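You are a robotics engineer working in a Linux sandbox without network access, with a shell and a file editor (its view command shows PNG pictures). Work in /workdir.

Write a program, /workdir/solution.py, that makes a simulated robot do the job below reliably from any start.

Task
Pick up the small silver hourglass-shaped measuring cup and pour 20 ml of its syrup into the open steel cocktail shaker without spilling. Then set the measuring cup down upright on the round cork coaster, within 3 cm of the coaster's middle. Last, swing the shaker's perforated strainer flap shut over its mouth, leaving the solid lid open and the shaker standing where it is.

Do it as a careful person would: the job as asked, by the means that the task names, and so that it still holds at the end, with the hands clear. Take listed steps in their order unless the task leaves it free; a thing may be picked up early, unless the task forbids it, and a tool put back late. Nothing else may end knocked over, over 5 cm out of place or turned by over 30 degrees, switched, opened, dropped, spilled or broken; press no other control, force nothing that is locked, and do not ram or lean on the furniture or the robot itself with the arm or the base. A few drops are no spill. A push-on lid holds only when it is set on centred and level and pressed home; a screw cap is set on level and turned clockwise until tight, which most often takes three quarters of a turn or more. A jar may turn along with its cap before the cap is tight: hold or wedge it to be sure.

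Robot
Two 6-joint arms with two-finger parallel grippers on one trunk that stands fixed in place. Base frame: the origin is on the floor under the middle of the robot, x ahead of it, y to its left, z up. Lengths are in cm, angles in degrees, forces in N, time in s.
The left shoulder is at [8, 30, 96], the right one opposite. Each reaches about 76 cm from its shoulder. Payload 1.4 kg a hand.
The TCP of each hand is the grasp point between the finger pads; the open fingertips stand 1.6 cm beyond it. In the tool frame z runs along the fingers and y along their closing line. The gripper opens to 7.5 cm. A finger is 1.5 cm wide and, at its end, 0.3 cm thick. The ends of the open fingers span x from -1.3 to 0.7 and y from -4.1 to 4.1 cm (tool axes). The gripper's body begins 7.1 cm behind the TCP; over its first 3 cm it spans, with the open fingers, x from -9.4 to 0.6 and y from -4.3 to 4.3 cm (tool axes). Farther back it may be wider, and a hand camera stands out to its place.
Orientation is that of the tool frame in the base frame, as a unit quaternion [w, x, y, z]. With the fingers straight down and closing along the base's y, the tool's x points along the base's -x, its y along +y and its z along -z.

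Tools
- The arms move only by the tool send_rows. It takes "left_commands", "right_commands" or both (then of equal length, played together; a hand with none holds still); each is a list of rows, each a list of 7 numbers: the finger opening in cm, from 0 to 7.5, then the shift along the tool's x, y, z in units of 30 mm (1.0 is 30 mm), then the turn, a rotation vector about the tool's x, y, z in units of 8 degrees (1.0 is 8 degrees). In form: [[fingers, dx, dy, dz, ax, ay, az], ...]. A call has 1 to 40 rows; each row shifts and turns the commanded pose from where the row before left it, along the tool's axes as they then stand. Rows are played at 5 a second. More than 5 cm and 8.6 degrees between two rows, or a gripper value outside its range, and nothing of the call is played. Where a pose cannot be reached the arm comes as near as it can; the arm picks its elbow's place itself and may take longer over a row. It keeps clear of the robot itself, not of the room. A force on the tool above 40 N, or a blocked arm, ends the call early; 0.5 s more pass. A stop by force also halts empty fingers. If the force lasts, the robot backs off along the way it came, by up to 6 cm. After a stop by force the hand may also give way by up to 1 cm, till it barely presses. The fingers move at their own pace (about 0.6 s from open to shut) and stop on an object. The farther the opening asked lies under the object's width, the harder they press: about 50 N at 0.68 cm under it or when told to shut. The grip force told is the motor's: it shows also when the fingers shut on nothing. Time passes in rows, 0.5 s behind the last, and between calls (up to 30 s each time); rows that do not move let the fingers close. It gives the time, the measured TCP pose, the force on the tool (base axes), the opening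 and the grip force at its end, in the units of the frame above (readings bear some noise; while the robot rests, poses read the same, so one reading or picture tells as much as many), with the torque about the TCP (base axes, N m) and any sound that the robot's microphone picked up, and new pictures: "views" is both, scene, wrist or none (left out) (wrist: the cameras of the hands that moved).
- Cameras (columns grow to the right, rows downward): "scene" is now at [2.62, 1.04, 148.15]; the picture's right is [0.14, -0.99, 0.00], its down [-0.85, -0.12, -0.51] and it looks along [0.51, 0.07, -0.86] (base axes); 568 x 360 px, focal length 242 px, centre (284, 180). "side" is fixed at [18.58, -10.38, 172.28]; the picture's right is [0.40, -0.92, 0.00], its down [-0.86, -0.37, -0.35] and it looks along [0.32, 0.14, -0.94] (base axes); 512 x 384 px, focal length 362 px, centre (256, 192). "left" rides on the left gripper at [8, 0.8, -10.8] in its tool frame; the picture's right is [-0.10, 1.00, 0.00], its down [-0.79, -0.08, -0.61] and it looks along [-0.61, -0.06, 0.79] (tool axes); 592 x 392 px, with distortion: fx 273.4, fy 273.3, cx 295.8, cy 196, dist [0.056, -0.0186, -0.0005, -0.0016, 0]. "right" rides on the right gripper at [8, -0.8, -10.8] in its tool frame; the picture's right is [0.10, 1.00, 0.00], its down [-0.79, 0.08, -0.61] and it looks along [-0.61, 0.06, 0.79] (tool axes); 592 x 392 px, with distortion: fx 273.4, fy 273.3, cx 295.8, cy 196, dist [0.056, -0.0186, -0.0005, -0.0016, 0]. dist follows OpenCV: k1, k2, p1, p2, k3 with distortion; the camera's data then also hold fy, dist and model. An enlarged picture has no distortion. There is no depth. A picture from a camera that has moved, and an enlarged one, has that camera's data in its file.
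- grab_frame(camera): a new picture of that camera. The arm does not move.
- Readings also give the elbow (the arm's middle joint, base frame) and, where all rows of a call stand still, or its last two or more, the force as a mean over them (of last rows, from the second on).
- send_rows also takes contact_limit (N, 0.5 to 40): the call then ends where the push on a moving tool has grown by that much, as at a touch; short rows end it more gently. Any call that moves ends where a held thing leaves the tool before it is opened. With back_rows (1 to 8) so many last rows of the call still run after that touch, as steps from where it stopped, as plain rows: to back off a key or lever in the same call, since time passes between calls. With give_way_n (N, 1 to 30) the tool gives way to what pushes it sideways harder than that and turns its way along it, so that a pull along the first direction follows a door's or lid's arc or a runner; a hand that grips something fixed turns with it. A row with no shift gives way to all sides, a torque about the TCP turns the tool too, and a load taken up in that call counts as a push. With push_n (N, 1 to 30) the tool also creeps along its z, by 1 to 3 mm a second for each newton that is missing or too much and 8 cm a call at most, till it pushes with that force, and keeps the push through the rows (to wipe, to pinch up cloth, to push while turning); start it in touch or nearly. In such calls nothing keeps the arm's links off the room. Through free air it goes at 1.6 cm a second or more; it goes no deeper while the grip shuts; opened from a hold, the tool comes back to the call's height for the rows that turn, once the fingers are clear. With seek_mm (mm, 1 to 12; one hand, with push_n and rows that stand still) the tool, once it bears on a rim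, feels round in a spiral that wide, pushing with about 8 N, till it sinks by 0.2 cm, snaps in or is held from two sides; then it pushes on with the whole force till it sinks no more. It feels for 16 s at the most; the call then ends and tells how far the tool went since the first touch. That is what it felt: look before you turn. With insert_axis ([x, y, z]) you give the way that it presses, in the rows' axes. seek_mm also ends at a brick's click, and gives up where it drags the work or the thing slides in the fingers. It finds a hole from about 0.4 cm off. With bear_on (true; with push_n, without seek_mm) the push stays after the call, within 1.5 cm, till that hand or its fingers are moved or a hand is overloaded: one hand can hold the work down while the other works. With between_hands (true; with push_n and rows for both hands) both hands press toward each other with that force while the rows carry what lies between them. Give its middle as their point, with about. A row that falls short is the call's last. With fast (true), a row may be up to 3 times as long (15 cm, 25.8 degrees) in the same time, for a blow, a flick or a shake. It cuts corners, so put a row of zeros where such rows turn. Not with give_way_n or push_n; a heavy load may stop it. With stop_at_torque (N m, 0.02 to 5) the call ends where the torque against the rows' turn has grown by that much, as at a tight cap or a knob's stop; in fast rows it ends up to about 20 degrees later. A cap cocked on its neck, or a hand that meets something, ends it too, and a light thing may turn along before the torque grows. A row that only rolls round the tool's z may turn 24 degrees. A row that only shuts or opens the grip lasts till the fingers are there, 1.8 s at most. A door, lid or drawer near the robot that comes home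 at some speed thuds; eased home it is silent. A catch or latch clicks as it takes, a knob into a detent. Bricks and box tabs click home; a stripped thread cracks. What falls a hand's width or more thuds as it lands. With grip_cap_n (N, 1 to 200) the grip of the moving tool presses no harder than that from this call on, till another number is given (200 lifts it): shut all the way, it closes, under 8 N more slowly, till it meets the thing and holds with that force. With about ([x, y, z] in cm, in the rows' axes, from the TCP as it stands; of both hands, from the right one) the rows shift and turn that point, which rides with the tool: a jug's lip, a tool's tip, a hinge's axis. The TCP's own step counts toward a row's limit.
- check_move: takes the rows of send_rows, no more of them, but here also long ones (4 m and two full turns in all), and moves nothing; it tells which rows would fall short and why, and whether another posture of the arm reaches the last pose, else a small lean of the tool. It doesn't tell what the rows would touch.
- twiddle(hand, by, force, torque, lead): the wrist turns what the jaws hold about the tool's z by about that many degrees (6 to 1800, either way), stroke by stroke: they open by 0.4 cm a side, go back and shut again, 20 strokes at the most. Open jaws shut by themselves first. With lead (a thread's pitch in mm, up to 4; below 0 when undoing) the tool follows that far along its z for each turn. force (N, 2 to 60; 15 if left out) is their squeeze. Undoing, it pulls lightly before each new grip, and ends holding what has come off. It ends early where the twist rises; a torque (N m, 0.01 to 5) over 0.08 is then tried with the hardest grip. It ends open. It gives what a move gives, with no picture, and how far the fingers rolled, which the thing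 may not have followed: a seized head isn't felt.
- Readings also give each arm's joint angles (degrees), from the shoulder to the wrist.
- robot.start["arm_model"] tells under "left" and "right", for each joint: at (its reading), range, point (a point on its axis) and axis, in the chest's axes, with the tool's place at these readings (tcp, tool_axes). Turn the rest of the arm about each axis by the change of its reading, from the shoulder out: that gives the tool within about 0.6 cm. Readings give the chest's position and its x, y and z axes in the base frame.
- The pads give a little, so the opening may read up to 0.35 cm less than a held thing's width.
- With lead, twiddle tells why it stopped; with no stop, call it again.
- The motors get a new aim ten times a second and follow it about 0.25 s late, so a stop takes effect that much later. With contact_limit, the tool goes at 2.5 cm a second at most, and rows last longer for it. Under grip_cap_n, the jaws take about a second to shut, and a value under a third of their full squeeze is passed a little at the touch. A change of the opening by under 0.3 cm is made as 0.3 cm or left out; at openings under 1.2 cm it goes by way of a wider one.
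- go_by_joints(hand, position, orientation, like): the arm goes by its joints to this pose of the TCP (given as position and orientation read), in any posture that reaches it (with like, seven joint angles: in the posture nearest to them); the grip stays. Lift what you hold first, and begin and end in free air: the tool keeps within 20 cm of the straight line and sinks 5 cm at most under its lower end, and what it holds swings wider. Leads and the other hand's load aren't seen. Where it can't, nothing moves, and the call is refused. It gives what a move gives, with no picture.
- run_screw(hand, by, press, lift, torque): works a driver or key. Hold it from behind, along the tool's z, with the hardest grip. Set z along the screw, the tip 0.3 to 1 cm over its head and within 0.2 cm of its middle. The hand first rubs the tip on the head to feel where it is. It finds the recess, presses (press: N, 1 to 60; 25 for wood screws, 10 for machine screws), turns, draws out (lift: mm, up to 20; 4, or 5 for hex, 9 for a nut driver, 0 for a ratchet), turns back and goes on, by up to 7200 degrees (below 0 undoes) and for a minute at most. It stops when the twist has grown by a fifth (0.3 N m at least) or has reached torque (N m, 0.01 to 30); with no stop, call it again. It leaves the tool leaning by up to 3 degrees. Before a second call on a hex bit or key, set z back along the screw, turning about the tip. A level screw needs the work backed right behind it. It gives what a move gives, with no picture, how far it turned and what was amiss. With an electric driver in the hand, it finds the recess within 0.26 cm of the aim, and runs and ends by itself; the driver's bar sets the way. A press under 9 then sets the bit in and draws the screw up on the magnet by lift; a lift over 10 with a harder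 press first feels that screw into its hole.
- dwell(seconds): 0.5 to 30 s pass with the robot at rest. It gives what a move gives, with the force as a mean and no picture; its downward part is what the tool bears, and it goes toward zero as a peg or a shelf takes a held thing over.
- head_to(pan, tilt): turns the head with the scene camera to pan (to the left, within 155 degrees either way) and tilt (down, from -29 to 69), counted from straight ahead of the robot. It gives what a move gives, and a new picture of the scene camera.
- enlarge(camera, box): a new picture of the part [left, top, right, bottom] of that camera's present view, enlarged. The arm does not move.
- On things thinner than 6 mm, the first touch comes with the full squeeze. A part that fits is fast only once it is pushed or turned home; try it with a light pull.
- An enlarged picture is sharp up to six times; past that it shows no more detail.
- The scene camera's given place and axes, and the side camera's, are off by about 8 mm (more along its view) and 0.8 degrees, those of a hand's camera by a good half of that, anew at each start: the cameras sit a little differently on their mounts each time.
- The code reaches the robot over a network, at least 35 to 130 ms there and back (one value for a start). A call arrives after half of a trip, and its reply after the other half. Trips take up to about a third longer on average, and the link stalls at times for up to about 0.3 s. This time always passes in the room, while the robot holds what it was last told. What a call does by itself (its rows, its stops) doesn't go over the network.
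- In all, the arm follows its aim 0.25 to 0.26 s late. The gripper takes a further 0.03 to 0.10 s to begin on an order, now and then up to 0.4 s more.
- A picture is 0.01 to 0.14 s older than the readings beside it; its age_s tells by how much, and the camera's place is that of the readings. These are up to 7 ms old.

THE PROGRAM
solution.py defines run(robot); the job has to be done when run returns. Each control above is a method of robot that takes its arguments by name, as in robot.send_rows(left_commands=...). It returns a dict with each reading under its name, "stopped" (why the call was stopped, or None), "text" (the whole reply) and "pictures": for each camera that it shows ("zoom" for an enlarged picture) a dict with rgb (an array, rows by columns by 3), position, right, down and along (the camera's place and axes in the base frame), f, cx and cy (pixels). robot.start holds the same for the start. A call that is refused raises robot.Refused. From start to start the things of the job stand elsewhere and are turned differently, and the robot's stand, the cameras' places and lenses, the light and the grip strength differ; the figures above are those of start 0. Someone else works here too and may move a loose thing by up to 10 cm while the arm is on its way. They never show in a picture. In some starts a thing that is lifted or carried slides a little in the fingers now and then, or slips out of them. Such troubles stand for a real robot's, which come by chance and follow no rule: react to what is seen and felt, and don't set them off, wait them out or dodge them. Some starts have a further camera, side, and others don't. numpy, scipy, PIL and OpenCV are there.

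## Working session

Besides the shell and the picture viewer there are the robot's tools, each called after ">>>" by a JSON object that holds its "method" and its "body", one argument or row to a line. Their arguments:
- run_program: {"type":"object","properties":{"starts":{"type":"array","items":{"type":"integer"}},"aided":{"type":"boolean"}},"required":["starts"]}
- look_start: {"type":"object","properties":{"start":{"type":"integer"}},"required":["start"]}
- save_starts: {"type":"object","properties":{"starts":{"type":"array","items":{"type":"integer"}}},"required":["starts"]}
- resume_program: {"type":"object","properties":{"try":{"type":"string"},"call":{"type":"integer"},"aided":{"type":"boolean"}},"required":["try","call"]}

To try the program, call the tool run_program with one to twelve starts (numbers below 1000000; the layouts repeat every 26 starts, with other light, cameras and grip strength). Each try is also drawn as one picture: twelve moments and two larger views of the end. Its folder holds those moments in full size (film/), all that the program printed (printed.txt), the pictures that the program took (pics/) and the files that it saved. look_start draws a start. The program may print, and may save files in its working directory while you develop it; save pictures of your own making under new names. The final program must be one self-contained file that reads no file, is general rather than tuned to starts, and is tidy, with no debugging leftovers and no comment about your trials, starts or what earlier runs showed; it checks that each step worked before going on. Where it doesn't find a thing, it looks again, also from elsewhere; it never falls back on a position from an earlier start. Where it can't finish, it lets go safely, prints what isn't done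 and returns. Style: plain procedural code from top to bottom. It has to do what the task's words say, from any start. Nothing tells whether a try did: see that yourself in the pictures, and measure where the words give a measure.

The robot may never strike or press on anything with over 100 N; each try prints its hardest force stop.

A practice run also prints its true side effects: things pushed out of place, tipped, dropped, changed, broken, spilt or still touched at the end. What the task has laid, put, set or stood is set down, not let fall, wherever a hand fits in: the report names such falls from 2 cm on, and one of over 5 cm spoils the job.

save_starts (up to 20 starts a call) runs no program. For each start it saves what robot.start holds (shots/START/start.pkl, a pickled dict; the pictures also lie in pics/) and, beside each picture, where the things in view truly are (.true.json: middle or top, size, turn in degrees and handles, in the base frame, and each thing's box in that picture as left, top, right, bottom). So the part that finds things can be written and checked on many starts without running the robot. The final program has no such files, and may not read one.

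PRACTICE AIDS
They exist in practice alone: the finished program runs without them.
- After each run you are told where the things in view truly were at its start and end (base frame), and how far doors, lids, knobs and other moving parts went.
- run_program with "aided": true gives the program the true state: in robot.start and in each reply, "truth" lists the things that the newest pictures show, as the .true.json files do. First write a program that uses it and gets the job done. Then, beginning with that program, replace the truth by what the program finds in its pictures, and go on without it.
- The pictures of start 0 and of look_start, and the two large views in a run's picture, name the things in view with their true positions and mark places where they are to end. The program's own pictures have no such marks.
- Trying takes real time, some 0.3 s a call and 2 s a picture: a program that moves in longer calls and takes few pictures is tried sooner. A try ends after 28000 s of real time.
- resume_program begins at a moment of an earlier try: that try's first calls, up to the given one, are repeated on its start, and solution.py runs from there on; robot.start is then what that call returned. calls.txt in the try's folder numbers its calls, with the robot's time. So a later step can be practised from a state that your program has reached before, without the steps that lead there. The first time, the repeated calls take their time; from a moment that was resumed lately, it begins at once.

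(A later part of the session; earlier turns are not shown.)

```bash
cd /workdir; wc -l parts/*; cat parts/00_head.py parts/10_geometry.py parts/30_arm.py
```

```text
   90 parts/00_head.py
   81 parts/10_geometry.py
  316 parts/20_vision.py
  123 parts/30_arm.py
  129 parts/40_model.py
  263 parts/50_survey.py
  240 parts/60_plan.py
  381 parts/70_job.py
 1623 total
"""Pour 20 ml from the measuring cup into the shaker, set the cup on the coaster, shut the strainer flap.

Lengths are in cm and angles in degrees. Poses are pairs (position, axes).
"""
from functools import partial

import cv2
import numpy as np
from scipy.ndimage import grey_erosion, map_coordinates, minimum_filter
from scipy.spatial.transform import Rotation

FORWARD, LEFT, UP = np.eye(3)
ORIGIN = np.zeros(3), np.eye(3)
SIDE = {"left": 1, "right": -1}
OTHER = {"left": "right", "right": "left"}
DOSE = 20.0

# The measuring cup: outer radius over height.
CUP_Z = [0.0, 3.35, 3.55, 8.8]
CUP_R = [1.86, 0.885, 0.885, 2.17]
CUP_HEIGHT = CUP_Z[-1]
# Two ways to hold it: the TCP in the cup's frame, the fingers' pitch and their opening on it. By the rim it can be taken
# anywhere. Round the waist it can't slide out, but the hand's camera then has to hang past the worktop's edge.
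RIM = (0.4, 0.0, 5.9), 30.0, 4.05
WAIST = (0.8, 0.0, 2.45), 20.0, 3.2
GRIP_FORCE = 25
LOST_WIDTH = 1.2
# The hand's way from a standing cup, as (back, up); the yaws that it may have there; the heights at which it may carry.
STAND_OFF = (0, 2.5), (4.5, 3.0), (9.0, 5.0)
YAWS = np.arange(-120, 121, 10)
LIFTS = np.arange(2.2, 28, 5)
CARRY_STEPS = np.array(list(np.ndindex(3, 3, 3, 3))) - 1
CARRY_EFFORT = 0.15 * np.linalg.norm(CARRY_STEPS * [1, 1, 1, 0.5], axis=1)
# The syrup in ml at levels in the cup, and how much of it the cup keeps at tilts.
LEVELS = [3.7, 4.5, 5.0, 5.5, 6.0, 6.5, 7.0, 7.5, 8.0, 8.5]
VOLUMES = [0.0, 2.3, 4.2, 6.6, 9.5, 12.9, 16.8, 21.4, 26.6, 32.5]
KEPT = [0.0, 1.2, 5.0, 9.7, 16.8]
KEPT_TILTS = [84, 76, 69, 60, 45]
POUR_TILTS = np.array([0.0, 18, 30, 42, 54, 66, 78])

# The shaker. Azimuths count from the strainer's hinge.
SHAKER_RADIUS = 3.4
SHAKER_HEIGHT = 15.8
HINGE_RADIUS = 4.2
HANDLE_AZIMUTH = 50.0
LID_AZIMUTH = 100.0
FLAP_OPEN = 102.0
# A flap's radius, its disc's and its tab's offset from the hinge, the tab's half width and where it begins.
STRAINER_SHAPE = 3.14, -0.24, 0.18, 0.8, 8.0
LID_SHAPE = 3.45, 0.17, 0.45, 1.03, 7.6
# The handle's blocks: outer radius, half width, lower and upper end.
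HANDLE_BLOCKS = (6.55, 2.0, -SHAKER_HEIGHT, -6.05), (6.05, 1.65, -6.05, -1.1)
# Where a fingertip may push the strainer: the distance from the hinge, the offset along it, and a cost for the risk of missing.
PUSH_SPOTS = np.array([(4.2, 0, 0), (5.8, 0, 0.02), (4.4, -1.6, 0.03), (4.4, 1.6, 0.03), (7.2, 0, 0.08),
                       (8.3, 0, 0.15), (8.6, -0.35, 0.3), (8.6, 0.35, 0.3)])

COASTER_RADIUS = 5.0
COASTER_HEIGHT = 0.6
TOP_HALF = (27.0, 23.0)
TOP_HEIGHT = 72.0
# For each thing: its origin's height over the top, the height and radius of a ball round it, and the least quality of a fit
# from afar and from close by.
THINGS = {"shaker": (SHAKER_HEIGHT, -3.0, 14.5, 0.4, 0.27), "cup": (0.0, 4.4, 7.0, 0.5, 0.42),
          "coaster": (COASTER_HEIGHT, 0.0, 7.5, 0.55, 0.5), "glass": (0.0, 3.0, 6.5, 0.53, 0.5)}
LOOK_ALIKE = {"cup": "glass", "glass": "cup"}
MOVED = 2.0

# The arms.
UPPER_ARM = 26.4
FOREARM = 25.23
LINK = 7.38
WRIST_TO_TCP = np.array([4.34, 0.0, 16.7])
ARM_RADIUS = 4.5
# The errors of the joints' readings go together so that they turn the tool but hardly shift it. These are the left arm's,
# for each degree by which its parked tool is turned about x, y and z.
ERROR_PATTERN = np.array([(-0.46, -0.25, 0.24, -0.49, -0.9, -0.19), (0.03, 0.5, -0.81, 1.24, -0.35, 0.14),
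                          (-0.15, -0.36, 0.44, -0.67, -0.27, -1.19)])
FINGER_EDGES = [
    (0.84, -3.97, 0.78, 0.82, -4.37, -1.37), (0.85, -4.44, -1.67, 0.86, -6.0, -5.42),
    (0.93, -5.88, -6.37, 0.91, -4.28, -6.35), (0.75, -3.66, 0.27, 0.84, -3.99, -5.72),
    (-1.99, -3.87, 0.23, -5.23, -3.93, -4.24), (0.56, -6.01, -6.41, -1.24, -6.02, -6.4),
    (0.11, -2.99, -7.17, 0.1, -0.29, -7.15), (0.85, 3.95, 0.78, 0.81, 4.38, -1.37),
    (0.83, 4.47, -1.65, 0.8, 6.04, -5.4), (0.81, 0.78, -6.51, 0.81, 4.07, -6.49),
    (0.77, 3.64, 0.27, 0.84, 3.99, -5.72), (-2.19, 3.83, 0.12, -4.31, 3.91, -2.86)]


class Trouble(Exception):
    """A step has not worked."""


# ---------------------------------------------------------------- geometry


def unit(v):
    return v / np.linalg.norm(v, axis=-1, keepdims=True)


def heading(azimuth):
    a = np.radians(azimuth)
    return np.array([np.cos(a), np.sin(a), 0.0])


def azimuth_of(v):
    return np.degrees(np.arctan2(v[1], v[0]))


def wrap(angle):
    return (angle + 180) % 360 - 180


def turn(vector):
    """Rotation matrix of a rotation vector in degrees."""
    return cv2.Rodrigues(np.radians(np.asarray(vector, float)))[0]


def turn_between(R0, R1):
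    """Rotation vector in degrees from R0 to R1, in R0's axes."""
    return Rotation.from_matrix(R0.T @ R1).as_rotvec(degrees=True)


def tool_axes(yaw, pitch, roll=0.0):
    """Tool frame whose fingers point to an azimuth and down by a pitch."""
    return turn(yaw * UP) @ turn([0, 90 + pitch, 0]) @ turn(roll * UP)


def angle_between(a, b):
    return np.degrees(np.arccos(np.clip(unit(a) @ unit(b), -1, 1)))


def leaning_to(axis):
    """Smallest rotation that takes the vertical to this axis."""
    v = np.cross(UP, axis)
    return turn(v / max(np.linalg.norm(v), 1e-9) * angle_between(UP, axis))


def stood_along(pose, axis):
    return pose[0], leaning_to(axis) @ leaning_to(pose[1][:, 2]).T @ pose[1]


def compose(a, b):
    """Poses are pairs (position, axes); b is given in a's frame."""
    return a[0] + a[1] @ b[0], a[1] @ b[1]


def inverse(a):
    return -a[1].T @ a[0], a[1].T


def placed(pose, points):
    return pose[0] + points @ pose[1].T


def shifted(pose, by):
    return pose[0] + by, pose[1]


def between(a, b, step, angle):
    """Evenly spaced poses after a, up to and including b."""
    w = turn_between(a[1], b[1])
    n = int(max(1, np.ceil(np.linalg.norm(b[0] - a[0]) / step), np.ceil(np.linalg.norm(w) / angle)))
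    return [(a[0] + (b[0] - a[0]) * k / n, a[1] @ turn(w * k / n)) for k in range(1, n + 1)]


def grid(*axes):
    return np.stack(np.meshgrid(*axes, indexing="ij"), -1).reshape(-1, len(axes))


def span(half, step):
    return np.arange(-int(half / step), int(half / step) + 1) * step


# ---------------------------------------------------------------- moving


def read_pose(reply, hand):
    w, x, y, z = reply[hand + "_orientation"]
    return np.array(reply[hand + "_position"], float), Rotation.from_quat([x, y, z, w]).as_matrix()


def new_arm(robot, hand):
    """What is known of an arm. Its camera's true seat is taken from where the fingers show."""
    pose = read_pose(robot.start, hand)
    view = moved_camera(robot.start["pictures"][hand], inverse(pose))
    seat, quality = locate(dict(view), finger_outline(hand), ORIGIN, 1.6, 3.0, [0.3] * 3)
    return {"hand": hand, "aim": pose, "read": pose, "pose": pose, "lead": ORIGIN, "joint_errors": np.zeros(6),
            "opening": 7.5, "width": 7.5, "cup": None, "way_back": [], "adrift": False,
            "view": view, "seat": inverse(seat) if quality > 0.45 else ORIGIN}


def joint_motions(hand, pose):
    """How the tool shifts and turns at a pose, for one degree of each joint."""
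    wrist, knuckle, *_, elbow = posture(hand, pose[0][None], pose[1][None])[1][0]
    out, z = unit((wrist - shoulder_of(hand)) * [1, 1, 0]), pose[1][:, 2]
    left = np.cross(UP, out)
    axes = np.array([UP, left, left, left, unit(np.cross(left, z)), z])
    points = np.array([shoulder_of(hand), shoulder_of(hand) + 2 * out, elbow, knuckle, wrist, wrist])
    return np.vstack([np.radians(np.cross(axes, pose[0] - points)).T, axes.T])


def true_pose(arm, reading):
    error = joint_motions(arm["hand"], reading) @ arm["joint_errors"]
    return reading[0] + error[:3], turn(error[3:]) @ reading[1]


def reading_for(arm, pose):
    """What the arm reads when its tool is truly at a pose."""
    reading = pose
    for _ in range(3):
        error = joint_motions(arm["hand"], reading) @ arm["joint_errors"]
        reading = pose[0] - error[:3], turn(-error[3:]) @ pose[1]
    return reading


def rows_along(start, poses, opening):
    rows = []
    for pose in poses:
        shift, twist = (pose[0] - start[0]) @ start[1], turn_between(start[1], pose[1])
        rows.append([float(v) for v in (opening, *(shift / 3), *(twist / 8))])
        start = pose
    return rows


def play(robot, arm, poses, **options):
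    """Go through poses, one a row, and check that the arm got there."""
    hand = arm["hand"]
    for first in range(0, len(poses), 40):
        aim = poses[first:first + 40][-1]
        readings = [reading_for(arm, pose) for pose in poses[first:first + 40]]
        rows = rows_along(reading_for(arm, arm["aim"]), readings, arm["opening"])
        reply = robot.send_rows(**{hand + "_commands": rows}, **options)
        arm.update(aim=aim, read=read_pose(reply, hand), width=reply[hand + "_gripper_width"], joints=reply[hand + "_joint angles"])
        arm["pose"] = true_pose(arm, arm["read"])
        LOG("rows", hand, len(rows), reply, arm)
        if reply["stopped"] or "out of reach" in reply["text"]:
            arm.update(aim=arm["pose"], lead=ORIGIN, adrift=True)
        if reply["stopped"] or np.linalg.norm(arm["pose"][0] - aim[0]) > 4.5 or np.linalg.norm(turn_between(arm["pose"][1], aim[1])) > 9:
            raise Trouble(f"the {hand} arm didn't get through: {reply['stopped'] or 'it fell short'}")


def regain_aim(robot, arm):
    """After a stop or a pose out of reach, the arm's aim is known only roughly. In free air, set it anew."""
    hand, (position, axes) = arm["hand"], reading_for(arm, arm["aim"])
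    x, y, z, w = Rotation.from_matrix(axes).as_quat().tolist()
    arm["adrift"] = False
    robot.go_by_joints(hand=hand, position=position.tolist(), orientation=[w, x, y, z], like=arm["joints"])
    play(robot, arm, [arm["aim"]])


def move(robot, arm, waypoints, step=2.0, angle=6.0, rest=1):
    """Go on straight lines through waypoints, with a gentle start and stop. The aim leads as last trimmed."""
    poses = [arm["aim"]]
    for p, R in waypoints:
        poses += between(poses[-1], (p + arm["lead"][0], arm["lead"][1] @ R), step / 4, angle / 4)
    marks, last = [0], len(poses) - 1
    while marks[-1] < last:
        marks.append(marks[-1] + min(4, len(marks), (last - marks[-1] + 2) // 2, last - marks[-1]))
    play(robot, arm, [poses[k] for k in marks[1:]] + poses[-1:] * rest)


def trim(robot, arm, goal, within=0.25, angle=1.0):
    """Let the aim lead by as much as the soft joints leave the hand short of its goal."""
    for _ in range(4):
        miss, twist = goal[0] - arm["pose"][0], goal[1] @ turn_between(arm["pose"][1], goal[1])
        if np.linalg.norm(miss) < within and np.linalg.norm(twist) < angle:
            return
        lead = arm["lead"][0] + 0.8 * miss, turn_between(np.eye(3), arm["lead"][1]) + 0.8 * twist
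        arm["lead"] = np.clip(lead[0], -1.8, 1.8), turn(np.clip(lead[1], -3, 3))
        move(robot, arm, [goal])


def go_to(robot, arm, goal, step=1.2, **exactness):
    move(robot, arm, [goal], step)
    trim(robot, arm, goal, **exactness)


def press_down(robot, arm, height, behind=0.55):
    """Sink in small steps till the hand stays so far behind its aim; that should be with the TCP near this height."""
    heights = [arm["pose"][0][2]]
    while heights[-1] > height - 2.0:
        play(robot, arm, [shifted(arm["aim"], -0.3 * UP)] * 2)
        heights.append(arm["pose"][0][2])
        lag = heights[-1] - arm["aim"][0][2]
        if len(heights) > 3 and heights[-4] - heights[-1] < 0.3 and lag > (behind if heights[-1] < height + 0.7 else 1.5):
            LOG("pressed", np.array(heights) - height)
            return play(robot, arm, [shifted(arm["aim"], 0.7 * lag * UP)] * 2)
    raise Trouble("the hand found nothing to bear on")


def set_fingers(robot, arm, opening, rows=4, **options):
    if opening != arm["opening"]:
        arm["opening"] = opening
        play(robot, arm, [arm["aim"]] * rows, **options)
```

```bash
cd /workdir; cat parts/60_plan.py
```

```text
# ---------------------------------------------------------------- planning


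def wanted_grip(way):
    """The tool's pose in the cup's frame."""
    return np.array(way[0]), tool_axes(0, way[1])


def grip_of(cup):
    """The tool's pose in the cup's frame, from the cup's pose in the tool frame."""
    grip = inverse(cup)
    return compose((np.zeros(3), turn(-azimuth_of(grip[1][:, 2]) * UP)), grip)


def beside(foot, grip, yaw, back=0.0, up=0.0):
    """The tool's pose at a standing cup, drawn back and raised."""
    return compose(foot, compose((np.zeros(3), turn(yaw * UP)), shifted(grip, [-back, 0, up])))


def stand_ratings(hand, scene, place, grip):
    """The merit of taking or leaving the cup at a place, for each of the YAWS."""
    poses = [beside((place, np.eye(3)), grip, yaw, *offset) for yaw in YAWS for offset in ((0, 0), *STAND_OFF, (0, 7))]
    rating = merit(hand, poses, scene, hand_points(7.5), (1.2, 5.0), ("cup", "top")).reshape(len(YAWS), -1).min(1)
    return 0.9 * rating + 0.1 * np.convolve(np.maximum(rating, -1), np.ones(5) / 5, "same")


def plan_stand(hand, scene, place, grip):
    """The merit and the yaw of the best way to take or leave the cup at a place."""
    rating = stand_ratings(hand, scene, place, grip)
    return rating.max(), YAWS[rating.argmax()]


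def top_spots(scene):
    """Rows and columns of places on the worktop."""
    rows, columns = span(TOP_HALF[0] - 5, 3.5), span(TOP_HALF[1] - 5, 3.5)
    return placed(scene["top"], grid(rows, columns, [0.0])).reshape(len(rows), len(columns), 3)


def off_coaster(scene, spots):
    return np.linalg.norm(spots - scene["coaster"][0], axis=-1) > COASTER_RADIUS + 4


def in_the_open(scene, spots):
    """Which places on the worktop are away from the things and in the head's view."""
    to_head = unit(scene["view"]["position"] - spots)
    sightlines = np.array([spots + height * UP + distance * to_head for height, distance in grid([2, 8], np.arange(0, 30, 2))])
    shown = outside_things(sightlines, scene, ("top", "cup")).min(0) > 1.8
    return shown & (outside_things(spots + 3 * UP, scene, ("top", "cup")) > 5)


def nearest(spots, place):
    return np.unravel_index(np.linalg.norm(spots - place, axis=-1).argmin(), spots.shape[:-1])


def carry_costs(hand, scene, place):
    """The cost of carrying the cup by its rim to or from a place, for each of the top's spots, the LIFTS and the YAWS."""
    spots, grip = top_spots(scene), wanted_grip(RIM)
    turned = [beside(ORIGIN, grip, yaw, 0, lift) for lift in LIFTS for yaw in YAWS]
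    poses = [shifted(pose, spot) for spot in spots.reshape(-1, 3) for pose in turned]
    rating = merit(hand, poses, scene, hand_points(RIM[2], inverse(grip)), (1.5, 6.0), ("cup", "top"))
    toll = cost_of(rating).reshape(*spots.shape[:2], len(LIFTS), len(YAWS)) + 0.4 * np.arange(len(LIFTS))[:, None] ** 0.5
    total = np.full(toll.shape, np.inf)
    total[nearest(spots, place)][0] = 3 * cost_of(stand_ratings(hand, scene, place, grip))
    for _ in range(30):
        total = np.minimum(total, toll + grey_erosion(total, structure=-CARRY_EFFORT.reshape(3, 3, 3, 3), mode="nearest"))
    return total


def plan_carry(hand, scene, start, goal):
    """The cost and the stops, as (place, lift, yaw), of the best way to carry the cup by its rim, low over the top."""
    spots, total = top_spots(scene), carry_costs(hand, scene, goal)
    costs = total[nearest(spots, start)][0] + 3 * cost_of(stand_ratings(hand, scene, start, wanted_grip(RIM)))
    states = [(*nearest(spots, start), 0, costs.argmin())]
    while True:
        nearby = np.clip(states[-1] + CARRY_STEPS, 0, np.array(total.shape) - 1)
        onward = total[tuple(nearby.T)] + CARRY_EFFORT
        if onward.min() >= total[states[-1]]:
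            break
        states.append(tuple(nearby[onward.argmin()]))
    stops = [(spots[state[:2]], LIFTS[state[2]], YAWS[state[3]]) for state in states]
    return costs.min(), [(start, *stops[0][1:]), *stops[1:-1], (goal, *stops[-1][1:])]


def edge_spots(hand, scene, grip, place):
    """Costs and spots, the best first, for a hand to take or leave the cup by its waist, on its way from or to a place."""
    spots = top_spots(scene)
    carrying, options = {other: carry_costs(other, scene, place)[:, :, 0] for other in SIDE}, []
    for index in map(tuple, np.argwhere(off_coaster(scene, spots) & in_the_open(scene, spots))):
        rating = plan_stand(hand, scene, spots[index], grip)[0]
        if rating > -0.1:
            onward = [carrying[other][index] + 3 * cost_of(stand_ratings(other, scene, spots[index], wanted_grip(RIM))) for other in SIDE]
            options.append((6 * cost_of(rating) + np.min(onward), spots[index]))
    return sorted(options, key=lambda option: option[0])


def best_spot(options):
    if not options:
        raise Trouble("there is no room for the cup near the worktop's edge")
    LOG("edge", *options[0])
    return options[0][1]


def pouring(shaker, grip, yaw, side, tilt, height):
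    """The tool's pose with the cup tipped toward one side of the hand, its lip at a height over the shaker's mouth."""
    way = yaw + side
    R = turn(tilt * heading(way + 90)) @ turn(yaw * UP)
    lip = height * UP - 0.7 * heading(way) - np.interp(tilt, POUR_TILTS[:2], [2.0, 0.0]) * heading(yaw)
    foot = lip - R @ (CUP_R[-1] * heading(side) + CUP_HEIGHT * UP)
    return compose((shaker[0], leaning_to(shaker[1][:, 2])), compose((foot, R), grip))


def plan_pour(hand, scene, grip):
    """The merit of the best way to pour, low and to the side, as (yaw, side, heights at POUR_TILTS)."""
    facing = azimuth_of(scene["shaker"][0] - shoulder_of(hand))
    options = grid(facing + span(60, 10), [-120, -105, -90, -75, -60, -45, 45, 60, 75, 90, 105, 120])
    heights = np.arange(4.0, 16.1, 1.0)
    poses = [pouring(scene["shaker"], grip, *option, tilt, 0) for tilt in POUR_TILTS for option in options]
    poses = [shifted(pose, height * UP) for height in heights for pose in poses]
    rating = merit(hand, poses, scene, hand_points(WAIST[2], inverse(grip)), (1.0, 3.0), ("cup",))
    rating = rating.reshape(len(heights), len(POUR_TILTS), len(options))
    rating[:, 1:] = np.minimum(rating[:, 1:], np.pad(rating, ((0, 1), (0, 0), (0, 0)), "edge")[1:, :-1])
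    cost = cost_of(rating) + 0.012 * heights[:, None, None] * np.sign(POUR_TILTS - 1)[:, None]
    for t in range(len(POUR_TILTS) - 2, -1, -1):
        cost[:, t] += minimum_filter(cost[:, t + 1], (3, 1), mode="nearest")
    h, k = np.unravel_index((cost[:, 0] + 0.006 * np.abs(np.abs(options[:, 1]) - 90)).argmin(), cost[:, 0].shape)
    steps = [h]
    for t in range(1, len(POUR_TILTS)):
        steps.append(min(np.clip(steps[-1] + np.array([0, -1, 1]), 0, len(heights) - 1), key=lambda h: cost[h, t, k]))
    return min(rating[h, t, k] for t, h in enumerate(steps)), (*options[k], heights[steps])


def plan_view(arm, scene, target, pitches, near):
    """A pose close to another, or pitched down from it, from which the hand's camera sees the target points well."""
    view = masked(moved_camera(arm["view"], arm["seat"]), ORIGIN, in_the_way(arm))
    rays = ray_of(view, grid([0.22, 0.5, 0.78], [0.17, 0.3, 0.45]) * size_of(view))
    spots = np.vstack([view["position"] + distance * rays for distance in (17, 21, 26, 32)])
    across = heading(azimuth_of(near[1][:, 2]) + 90)
    axes = [turn(yaw * UP) @ turn(pitch * across) @ near[1] for yaw in span(60, 15) for pitch in pitches]
    poses = [(target.mean(0) - R @ spot, R) for R in axes for spot in spots]
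    seen = np.array([placed(inverse(pose), target) for pose in poses])
    shown = in_view(view, seen, 25).mean(1)
    away = [np.linalg.norm(p - near[0]) + np.linalg.norm(turn_between(R, near[1])) / 4 for p, R in poses]
    rating = merit(arm["hand"], poses, scene, hand_points(arm["width"], arm["cup"]), (2.0, 6.0))
    k = (np.minimum(rating, 0.5 + 0.3 * rating) + 2 * np.minimum(rating, 0) + 1.5 * shown - 0.012 * np.array(away)).argmax()
    if rating[k] < 0:
        raise Trouble("the hand finds no place to look from")
    return poses[k]


def plan_clearing(hand, scene, pose):
    """A pose in free air, from which the shut fingers come straight to a pose near the shaker."""
    back = -pose[1][:, 2]
    ways = unit(grid([0, 0.5, 1], [0, 1], [-1, 0, 1])[3:] @ np.array([UP, back, unit(np.cross(UP, back))]))
    poses = [shifted(pose, way * distance) for way in ways for distance in (1.5, 3, 4.5, 6)]
    cost = cost_of(merit(hand, poses, scene, hand_points(0), (0.3, 3.5)))
    return poses[4 * cost.reshape(-1, 4).sum(1).argmin() + 3]


def plan_route(arm, scene, goal):
    """The merit and the waypoints of a clear way from where the hand is to a goal."""
    start, hand = arm["pose"], arm["hand"]

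    def aside(pose, height, back):
        return shifted(pose, max(height - pose[0][2], 0) * UP - back * heading(azimuth_of(pose[0] - shoulder_of(hand))))

    routes = [[goal]]
    for height, first, second in grid([0, 88, 94, 100, 106], [0, 7, 14], [0, 7, 14]):
        routes.append([aside(start, height, first), aside(goal, height, second), goal])
    halfway = start[1] @ turn(turn_between(start[1], goal[1]) / 2)
    for hub in grid([34, 42], SIDE[hand] * np.array([2, 14, 26]), [96, 103, 110]):
        routes.append([aside(start, start[0][2] + 4, 0), (hub, halfway), aside(goal, goal[0][2] + 4, 0), goal])
    paths = [sum((between(a, b, 2.0, 9.0) for a, b in zip([start] + route, route)), []) for route in routes]
    rating = merit(hand, [start] + sum(paths, []), scene, hand_points(arm["width"], arm["cup"]), (1.2, 5.5))
    parts = np.split(rating[1:] - min(rating[0], rating[-1], 0), np.cumsum([len(path) for path in paths])[:-1])
    k = np.argmax([3 * part.min() - 0.1 * (1 - part).sum() - 0.02 * len(part) for part in parts])
    return parts[k].min(), routes[k]


def pushing(shaker, R, spots, opening):
    """For shut fingers with axes R: the TCP places at which they touch the strainer from outside, at spots on it."""
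    hinge, up, normal, axis = flap_frame(0, opening)
    origin, F = compose(shaker, (hinge, np.stack([up, axis, normal], 1)))
    tip = np.array([0.2, 0, 1.5])
    fingers = (finger_points(0, 0.4)[np.abs(finger_points(0, 0.4)[:, 2]) < 3.4] - tip) @ R.transpose(0, 2, 1) @ F
    u, s, w = np.moveaxis(fingers[:, None] + spots[:, None], -1, 0)
    on_tab = (np.abs(u - 8.2) < 1.3) & (np.abs(s) < 0.9)
    lift = np.where(on_tab, 0.25 - w, np.where(np.hypot(u - HINGE_RADIUS, s) < 3.2, -w, -9)).max(-1)
    return (origin + (spots + lift[..., None] * UP) @ F.T - (R @ tip)[:, None]).reshape(-1, 3), F[:, 2]


def push_costs(hand, scene, R, opening):
    """For each of the axes at each of the PUSH_SPOTS: the places and costs of touching the strainer, and of standing off it."""
    axes, now = np.repeat(R, len(PUSH_SPOTS), 0), dict(scene, opening=opening)
    touching, normal = pushing(scene["shaker"], R, PUSH_SPOTS * [1, 1, 0], opening)
    hooking = axes[:, :, 2] @ normal
    slant = np.minimum((0.9 - hooking) / 0.7, (opening / 40 - 0.1 - hooking) / 0.5)
    places = touching, touching + 1.7 * unit(normal - np.maximum(hooking, 0)[:, None] * axes[:, :, 2])
    usable, costs = slant > -0.1, []
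    for p in places:
        poses, rating = list(zip(p[usable], axes[usable])), np.full(len(p), -3.0)
        if poses:
            rating[usable] = np.minimum(merit(hand, poses, now, body_points(), (0.3, 2.8)),
                                        merit(hand, poses, now, finger_points(0), (0.3, 2.8), ("strainer", "tin")))
        usable = rating > -0.3
        costs.append(cost_of(np.minimum(rating, slant)) + np.tile(PUSH_SPOTS[:, 2], len(R)))
    return places, costs


def plan_push(hand, scene):
    """The cost and the poses of the best stroke toward shutting the strainer; the first and last stand off it.

    The hand may turn a little from stop to stop. The stroke ends early where starting afresh is easier than going on.
    """
    facing = azimuth_of(scene["shaker"][0] - shoulder_of(hand))
    ranges = facing + span(60, 10), [7, 11, 16, 22, 29, 37, 46, 56, 67], span(75, 25)
    R = np.array([tool_axes(*angles) for angles in grid(*ranges)])
    shape = (*map(len, ranges), len(PUSH_SPOTS))
    stops = [push_costs(hand, scene, R, angle) for angle in np.linspace(scene["opening"], 0, int(scene["opening"] / 11) + 2)]
    touch, off = np.moveaxis(np.reshape([costs for _, costs in stops], (len(stops), 2, *shape)), 1, 0)
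    changes = grid([-1, 0, 1], [-1, 0, 1], [-1, 0, 1], [0])
    effort = 0.05 * np.abs(changes).sum(1)
    going_on, ending = [np.full(shape, np.inf)], [touch[-1] + off[-1]]
    for k in range(len(stops) - 2, -1, -1):
        rest = np.minimum(going_on[0], ending[0])
        going_on.insert(0, touch[k] + grey_erosion(rest, structure=-effort.reshape(3, 3, 3, 1), mode="nearest"))
        ending.insert(0, touch[k] + off[k] + 1.0 + (off[k] + going_on[0]).min())
    total = off[0] + going_on[0]
    states = [np.unravel_index(total.argmin(), shape)]
    for k in range(1, len(stops)):
        nearby = np.clip(states[-1] + changes, 0, np.array(shape) - 1)
        states.append(tuple(nearby[(np.minimum(going_on[k], ending[k])[tuple(nearby.T)] + effort).argmin()]))
        if ending[k][states[-1]] < going_on[k][states[-1]]:
            break
    picks = [np.ravel_multi_index(state, shape) for state in states]
    visits = [(0, 1)] + [(k, 0) for k in range(len(picks))] + [(len(picks) - 1, 1)]
    poses = [(stops[k][0][standing_off][picks[k]], R[picks[k] // len(PUSH_SPOTS)]) for k, standing_off in visits]
    global DBG; DBG=(np.array([-np.log(1e-9+stops[k][1][o][picks[k]]-PUSH_SPOTS[states[k][3],2])/5 for k,o in visits]),[''.join('%x'%x for x in s) for s in states])
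    return total.min(), poses, scene["opening"] * (1 - (len(picks) - 1) / (len(stops) - 1))
```

```bash
cd /workdir; cat parts/70_job.py
```

```text
# ---------------------------------------------------------------- the steps of the job


def travel(robot, arm, scene, goal):
    rating, route = plan_route(arm, scene, goal)
    LOG("route", rating, len(route), goal)
    if rating < -0.1:
        raise Trouble(f"the {arm['hand']} hand has no clear way")
    arm["lead"], arm["way_back"] = ORIGIN, []
    move(robot, arm, route, step=3.0 if arm["cup"] is None else 2.0)
    if arm["adrift"]:
        regain_aim(robot, arm)


def park(robot, arm, scene):
    goal = parked(arm["hand"])
    if np.linalg.norm(arm["pose"][0] - goal[0]) > 3:
        travel(robot, arm, scene, goal)


def find_things(robot, arms, scene):
    """Find the things with the head's camera and, where that fails, from the parked hands. The glass may be lacking."""
    found = look_over(robot, scene, THINGS)
    missing = {name for name in THINGS if name not in (scene if name == "glass" else found)}
    for take in [partial(head_picture, robot, scene)] + [partial(hand_picture, robot, arm) for arm in arms.values()]:
        if missing:
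            afresh = {key: value for key, value in scene.items() if key not in missing}
            missing -= set(survey(take, afresh, [name for name in THINGS if name in missing]))
            scene.update(afresh)
    if missing - {"glass"}:
        raise Trouble(f"can't find the {' or the '.join(missing)}")


def undisturbed(robot, arm, scene, names):
    """Check that nobody has moved the things. Gives the names of those that the head's camera sees."""
    found = look_over(robot, dict(scene), names, arm)
    for name, distance in found.items():
        if distance > MOVED:
            raise Trouble(f"the {name} has been moved")
    return found


def confirm(robot, arm, scene, name):
    """On arriving before a thing: see that all stands as planned, and take its exact place from the hand."""
    seen_from_above = name in undisturbed(robot, arm, scene, standing(scene))
    if not (sight(robot, arm, scene, name, 4.0) or seen_from_above and sight(robot, arm, scene, name, 7.0)):
        raise Trouble(f"the hand's camera doesn't find the {name}")


def watch_shaker(robot, arm, scene):
    """Close to the shaker: see that it is still there, with whichever camera has it in view."""
    seen_from_above = undisturbed(robot, arm, scene, ["shaker"])
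    if not (sight(robot, arm, scene, "shaker", 2.0) or seen_from_above) and should_show(arm, scene, "shaker"):
        raise Trouble("the shaker has gone from before the hand")


def pick_up(robot, arm, scene, way, yaw):
    def at_cup(*offset):
        return beside(scene["cup"], wanted_grip(way), yaw, *offset)

    set_fingers(robot, arm, 7.5)
    travel(robot, arm, scene, at_cup(*STAND_OFF[-1]))
    confirm(robot, arm, scene, "cup")
    for k in 1, 0:
        arm["way_back"] = [at_cup(*offset) for offset in STAND_OFF[k:]]
        go_to(robot, arm, at_cup(*STAND_OFF[k]), within=0.35, angle=1.5)
        if not sight(robot, arm, scene, "cup", 1.5):
            raise Trouble("the cup has gone from before the fingers")
    go_to(robot, arm, at_cup(), 0.8, within=0.2, angle=1.2)
    set_fingers(robot, arm, 0.0, 8, grip_cap_n=GRIP_FORCE)
    if abs(arm["width"] - way[2]) > 0.65:
        set_fingers(robot, arm, 7.5)
        raise Trouble("the fingers haven't closed on the cup as they should")
    lifted, cup = at_cup(0, LIFTS[0]), scene.pop("cup")
    arm.update(cup=compose(inverse(arm["pose"]), cup), way=way, held_width=arm["width"], lean=cup[1][:, 2] @ turn(yaw * UP),
               most_lean=7, way_back=[])
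    go_to(robot, arm, lifted, 0.8, within=0.4, angle=1.5)
    check_grip(robot, arm)


def upright(arm, place, yaw):
    """The pose of a cup that stands at a place, in the terms of this hand's readings."""
    return place, leaning_to(turn(yaw * UP) @ arm["lean"])


def standing_grip(arm):
    """The grip on the cup. If it has swung in the fingers, it may lean a little to keep the hand's camera up."""
    grip = grip_of(arm["cup"])
    short = np.clip(arm["way"][1] - 3 - (angle_between(grip[1][:, 2], UP) - 90), 0, arm["most_lean"])
    return compose((np.zeros(3), turn(short * LEFT)), grip)


def holding_over(arm, place, yaw, lift):
    return beside(upright(arm, place, yaw), standing_grip(arm), yaw, 0, lift)


def set_down(robot, arm, scene, place, yaw):
    """Lower the cup, which is held over a place, till it stands; let go and draw back."""
    go_to(robot, arm, holding_over(arm, place, yaw, LIFTS[0] - 0.4), within=0.4)
    press_down(robot, arm, holding_over(arm, place, yaw, 0)[0][2])
    scene["cup"], grip = upright(arm, compose(arm["pose"], arm["cup"])[0], yaw), standing_grip(arm)
    arm.update(cup=None, way_back=[beside(scene["cup"], grip, yaw, *offset) for offset in STAND_OFF])
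    set_fingers(robot, arm, 7.5)
    back_out(robot, arm)
    park(robot, arm, scene)


def back_out(robot, arm):
    way_back, arm["way_back"] = arm["way_back"], []
    if way_back:
        move(robot, arm, way_back, 1.2, 4.0)


def stand_at(robot, arm, scene, place):
    """Bring the cup to a place by any clear way, and leave it there."""
    rating, yaw = plan_stand(arm["hand"], scene, place, standing_grip(arm))
    if rating < -0.1:
        raise Trouble("the place for the cup is out of reach")
    travel(robot, arm, scene, holding_over(arm, place, yaw, 7))
    check_grip(robot, arm)
    if stand_ratings(arm["hand"], scene, place, standing_grip(arm))[YAWS == yaw] < min(rating, 0) - 0.1:
        raise Trouble("the cup has swung in the fingers")
    undisturbed(robot, arm, scene, standing(scene))
    set_down(robot, arm, scene, place, yaw)


def shift_cup(robot, arms, scene, goal):
    """Move the standing cup to another place. Held by its rim, it goes low over the top, so that it can't fall far."""
    plans = {hand: plan_carry(hand, scene, scene["cup"][0], goal) for hand in SIDE}
    hand = min(plans, key=lambda hand: plans[hand][0])
    (cost, stops), arm, offset = plans[hand], arms[hand], scene["offset"]
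    LOG("carry", hand, cost, len(stops), max(stop[1] for stop in stops), stops[0][2], stops[-1][2])
    if cost > 40:
        raise Trouble("there is no clear way for the cup")
    pick_up(robot, arm, scene, RIM, stops[0][2])
    for k, (place, lift, yaw) in enumerate(stops[1:], 2):
        place = place + scene["offset"] - offset
        go_to(robot, arm, holding_over(arm, place, yaw, lift), 1.0, within=0.6, angle=2.0)
        check_grip(robot, arm)
        if grip_of(arm["cup"])[0][2] > RIM[0][2] + 1.0 and k < len(stops):
            raise Trouble("the cup slides in the fingers")
        if k % 3 == (len(stops) - 2) % 3:
            undisturbed(robot, arm, scene, standing(scene))
    set_down(robot, arm, scene, place, yaw)
    find_things(robot, arms, scene)


def cup_content(robot, scene, most):
    """The syrup in the standing cup, in ml and no more than given, as the head's camera sees it; None if it doesn't show."""
    volumes, cup = [], scene["cup"]
    for _ in range(3):
        pic = head_picture(robot, scene, round_about("cup", cup[0]))
        cup, quality = locate(pic, cup_outline, cup, 0.5, 0.5, [0.5, 0.5, 0.01])
        level, strength = syrup_level(pic, cup, np.interp(most, VOLUMES, LEVELS))
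        LOG("level", level, strength, quality, pic, cup_outline, cup)
        if quality > 0.4 and strength > 0.2:
            volumes.append(np.interp(level, LEVELS, VOLUMES))
    return np.median(volumes) if volumes else None


def tipped(arm, scene, plan, tilt):
    yaw, side, heights = plan
    return pouring(scene["shaker"], grip_of(arm["cup"]), yaw, side, tilt, np.interp(tilt, POUR_TILTS, heights))


def pour(robot, arm, scene, tilt):
    """Tip the cup over the shaker's mouth up to a tilt against the shaker's axis, as the first and fullest views give it."""
    plan = plan_pour(arm["hand"], scene, grip_of(arm["cup"]))[1]
    target = placed(scene["shaker"], shaker_outline(np.array([0, 0, 50.0]))[0][::6])
    travel(robot, arm, scene, plan_view(arm, scene, target, [0], tipped(arm, scene, plan, 0)))
    check_grip(robot, arm)
    confirm(robot, arm, scene, "shaker")
    rating, plan = plan_pour(arm["hand"], scene, grip_of(arm["cup"]))
    LOG("pour", rating, np.hstack(plan))
    if rating < -0.15:
        raise Trouble("the shaker is out of reach")
    travel(robot, arm, scene, tipped(arm, scene, plan, 0))
    check_grip(robot, arm)
    if grip_of(arm["cup"])[0][0] < WAIST[0][0] - 1.1:
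        raise Trouble("the cup slides toward the fingertips")
    now, uprights = 0, [scene["shaker"][1][:, 2]]
    for stop, angle in (POUR_TILTS[1], 4.0), (40, 1.5), (tilt - 8, 1.5), (tilt - 1.5, 1.2):
        arm["way_back"] = [tipped(arm, scene, plan, t) for t in np.linspace(now, 0, 6)]
        move(robot, arm, [tipped(arm, scene, plan, t) for t in np.linspace(now, stop, 5)[1:]], 0.8, angle)
        now = stop
        check_grip(robot, arm)
        watch_shaker(robot, arm, scene)
        uprights.append(scene["shaker"][1][:, 2])
        scene["shaker"] = stood_along(scene["shaker"], np.mean(uprights[:3], 0))
        go_to(robot, arm, tipped(arm, scene, plan, now), within=0.5, angle=1.5)
        LOG("tilt", now, angle_between(compose(arm["pose"], arm["cup"])[1][:, 2], scene["shaker"][1][:, 2]))
    go_to(robot, arm, tipped(arm, scene, plan, tilt), within=0.6, angle=0.7)
    play(robot, arm, [arm["aim"]] * 20)
    check_grip(robot, arm)
    LOG("tilt", tilt, angle_between(compose(arm["pose"], arm["cup"])[1][:, 2], scene["shaker"][1][:, 2]))
    arm["way_back"] = [tipped(arm, scene, plan, t) for t in np.linspace(tilt, 0, 8)[1:]]


def read_opening(robot, scene):
    """Measure the strainer's angle with the head's camera."""
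    pic = head_picture(robot, scene, ball(scene["shaker"][0] + 2 * UP, 10))
    shaker, _ = locate(pic, outline_of(scene, "shaker"), scene["shaker"], 1.0, 1.0, [1, 1, 2])
    angle, score = strainer_angle(pic, shaker)
    LOG("opening", angle, score, pic, lambda eye: shaker_outline(eye, angle), shaker)
    scene["opening"] = angle


def push_strainer(robot, arms, scene):
    """One stroke of the shut fingers that swings the strainer toward the mouth."""
    plans = {hand: plan_push(hand, scene) for hand in SIDE}
    hand = min(plans, key=lambda hand: plans[hand][0])
    arm = arms[hand]
    set_fingers(robot, arm, 0.0, 6)
    target = placed(scene["shaker"], shaker_outline(np.array([0, 0, 50.0]), scene["opening"])[0][::6])
    travel(robot, arm, scene, plan_view(arm, scene, target, [0, 10, 20], plans[hand][1][0]))
    confirm(robot, arm, scene, "shaker")
    cost, poses, end = plan_push(hand, scene)
    LOG("push", hand, cost, end, *DBG)
    if cost > 25:
        raise Trouble("the strainer is out of reach")
    poses = [plan_clearing(hand, scene, poses[0]), *poses, plan_clearing(hand, dict(scene, opening=end), poses[-1])]
    stroke = [compose(inverse(scene["shaker"]), pose) for pose in poses]
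    travel(robot, arm, scene, poses[0])
    trim(robot, arm, poses[0], 0.4)
    watch_shaker(robot, arm, scene)
    poses = [compose(scene["shaker"], pose) for pose in stroke]
    for k, opening in enumerate([scene["opening"], *np.linspace(scene["opening"], end, len(poses) - 4)], 1):
        arm["way_back"] = poses[:k][::-1]
        go_to(robot, arm, poses[k], 0.8, within=0.35, angle=2.0)
        scene["opening"] = opening
    if end == 0:
        press_down(robot, arm, poses[-3][0][2], 1.2)
    arm["way_back"] = []
    move(robot, arm, poses[-2:], step=0.8)
    park(robot, arm, scene)


def stand_at_edge(robot, arm, scene):
    """Leave the cup, which is held by its waist, near the worktop's edge; it leans no more than it must for that."""
    for most_lean in 7, 11, 15:
        arm["most_lean"] = most_lean
        options = edge_spots(arm["hand"], scene, standing_grip(arm), scene["coaster"][0])
        if options and options[0][0] < 6:
            break
    stand_at(robot, arm, scene, best_spot(options))


def stand_nearby(robot, arm, scene):
    """Leave the cup, which is held by its rim, as near as may be, at a place from which it can be taken again."""
    def cost(place):
        way = between(arm["pose"], holding_over(arm, place, yaw, LIFTS[0]), 2.0, 9.0)
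        way += [beside((place, np.eye(3)), wanted_grip(RIM), yaw, *offset) for offset in ((0, 0), *STAND_OFF)]
        rating = merit(arm["hand"], way, scene, hand_points(7.5, arm["cup"]), (1.2, 5.0), ("cup", "top"))
        return 3 * cost_of(rating.min()) + 0.25 * np.linalg.norm(place - here) + 2 * (not in_the_open(scene, place))

    yaw, foot = azimuth_of(arm["pose"][1][:, 2]), compose(arm["pose"], arm["cup"])[0]
    here = np.r_[foot[:2], scene["top"][0][2]]
    spots = here + grid(span(18, 2), span(18, 2), [0.0])
    on_top = (np.abs(placed(inverse(scene["top"]), spots)[:, :2]) < np.subtract(TOP_HALF, 4)).all(1)
    place = min([*spots[on_top & off_coaster(scene, spots)], scene["coaster"][0]], key=cost)
    LOG("nearby", here, place, cost(place))
    lift = max(LIFTS[0] + 1.5, foot[2] - place[2])
    if np.linalg.norm(place - here) > 1:
        go_to(robot, arm, holding_over(arm, here, yaw, lift), 0.8, within=0.6)
        move(robot, arm, [holding_over(arm, place, yaw, lift)], 1.0)
    set_down(robot, arm, scene, place, yaw)


def take_by_waist(robot, arms, scene):
    """Pick the cup up with a hand that can pour from it, after moving it near the worktop's edge if need be."""
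    grip = wanted_grip(WAIST)
    hand = max(SIDE, key=lambda hand: min(plan_pour(hand, scene, grip)[0], 0.45) + 0.01 * SIDE[hand])
    if plan_stand(hand, scene, scene["cup"][0], grip)[0] < 0.2:
        shift_cup(robot, arms, scene, best_spot(edge_spots(hand, scene, grip, scene["cup"][0])))
    rating, yaw = plan_stand(hand, scene, scene["cup"][0], grip)
    LOG("waist", hand, rating, yaw)
    if rating < -0.1:
        raise Trouble("the cup's waist is out of reach")
    pick_up(robot, arms[hand], scene, WAIST, yaw)
    return arms[hand]


def pour_dose(robot, arms, scene, job):
    """Pour till the cup has lost the dose. Each further pour tips it farther, by what is still missing."""
    for _ in range(4):
        content = cup_content(robot, scene, job["keep"] + 7 if "aim" in job else VOLUMES[-1])
        LOG("content", content, job)
        if content is None and "aim" not in job:
            shift_cup(robot, arms, scene, best_spot(edge_spots("left", scene, wanted_grip(WAIST), scene["cup"][0])))
            continue
        if "keep" in job and (content is None or content < job["keep"] + 1.5):
            return
        if "keep" not in job and content < DOSE - 2:
            raise Trouble("the cup holds too little syrup")
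        arm = take_by_waist(robot, arms, scene)
        keep = job.setdefault("keep", max(content - DOSE, 0))
        aim = job["aim"] - 0.8 * (content - keep) if "aim" in job else keep
        pour(robot, arm, scene, np.interp(aim, KEPT, KEPT_TILTS))
        job["aim"] = aim
        back_out(robot, arm)
        stand_at_edge(robot, arm, scene)
        find_things(robot, arms, scene)
    raise Trouble("the dose isn't reached")


def off_centre(scene):
    return np.linalg.norm((scene["cup"][0] - scene["coaster"][0])[:2])


def leave_cup(robot, arms, scene, job):
    for _ in range(3):
        if off_centre(scene) > job.get("leeway", 2.0):
            shift_cup(robot, arms, scene, scene["coaster"][0])
    if off_centre(scene) > job.setdefault("leeway", 2.6):
        raise Trouble("the cup stands off the coaster's middle")


def shut_strainer(robot, arms, scene, job):
    read_opening(robot, scene)
    for _ in range(3):
        if scene["opening"] > 3:
            push_strainer(robot, arms, scene)
            read_opening(robot, scene)
    if scene["opening"] > 3:
        raise Trouble("the strainer still stands open")


def check_cup(robot, arms, scene, job):
    look_over(robot, scene, ["coaster", "cup"])
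    if off_centre(scene) > job["leeway"]:
        raise Trouble("the cup no longer stands in the coaster's middle")


def recover(robot, arms, scene):
    """After a trouble: back out of any tight place, stand the cup on the worktop, clear the view and forget the hands' sightings."""
    for hand, arm in arms.items():
        scene["mishaps"].append((hand, arm["pose"]))
        if arm["cup"] is not None and arm["width"] < LOST_WIDTH:
            arm.update(cup=None, way_back=arm["way_back"] or [shifted(arm["pose"], 6 * UP)])
        back_out(robot, arm)
        if arm["cup"] is not None:
            look_over(robot, scene, standing(scene), arm)
            (stand_at_edge if arm["way"] == WAIST else stand_nearby)(robot, arm, scene)
        park(robot, arm, scene)
    shift_scene(scene, np.r_[-scene["offset"][:2], TOP_HEIGHT - scene["top"][0][2]])


def get_bearings(robot, arms):
    """Clear the view, find the worktop and the things on it, and set the arms' readings right by them."""
    for hand, arm in arms.items():
        move(robot, arm, [parked(hand)], step=3.0)
    scene = find_top(robot)
    look_over(robot, scene, THINGS)
    for arm in arms.values():
        calibrate(robot, arm, scene)
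    return scene


def run(robot):
    """After a trouble the steps go on from the pouring or, once that is done, from the coaster."""
    arms = {hand: new_arm(robot, hand) for hand in SIDE}
    steps = [(pour_dose, "pouring 20 ml"), (leave_cup, "setting the cup on the coaster"), (shut_strainer, "shutting the strainer"),
             (check_cup, "seeing that the cup is still on the coaster")]
    scene, job, step = None, {}, 0
    for attempts_left in range(15, -1, -1):
        try:
            if scene is None:
                scene = get_bearings(robot, arms)
            else:
                recover(robot, arms, scene)
            if attempts_left < 2:
                break
            find_things(robot, arms, scene)
            for step in range(min(step, 1), len(steps)):
                steps[step][0](robot, arms, scene, job)
            print("Done.")
            return
        except (Trouble, robot.Refused) as trouble:
            print(f"Trouble: {trouble}")
            LOG("TROUBLE", trouble)
    print("Not done:", ", ".join(text for _, text in steps[step:]))
```

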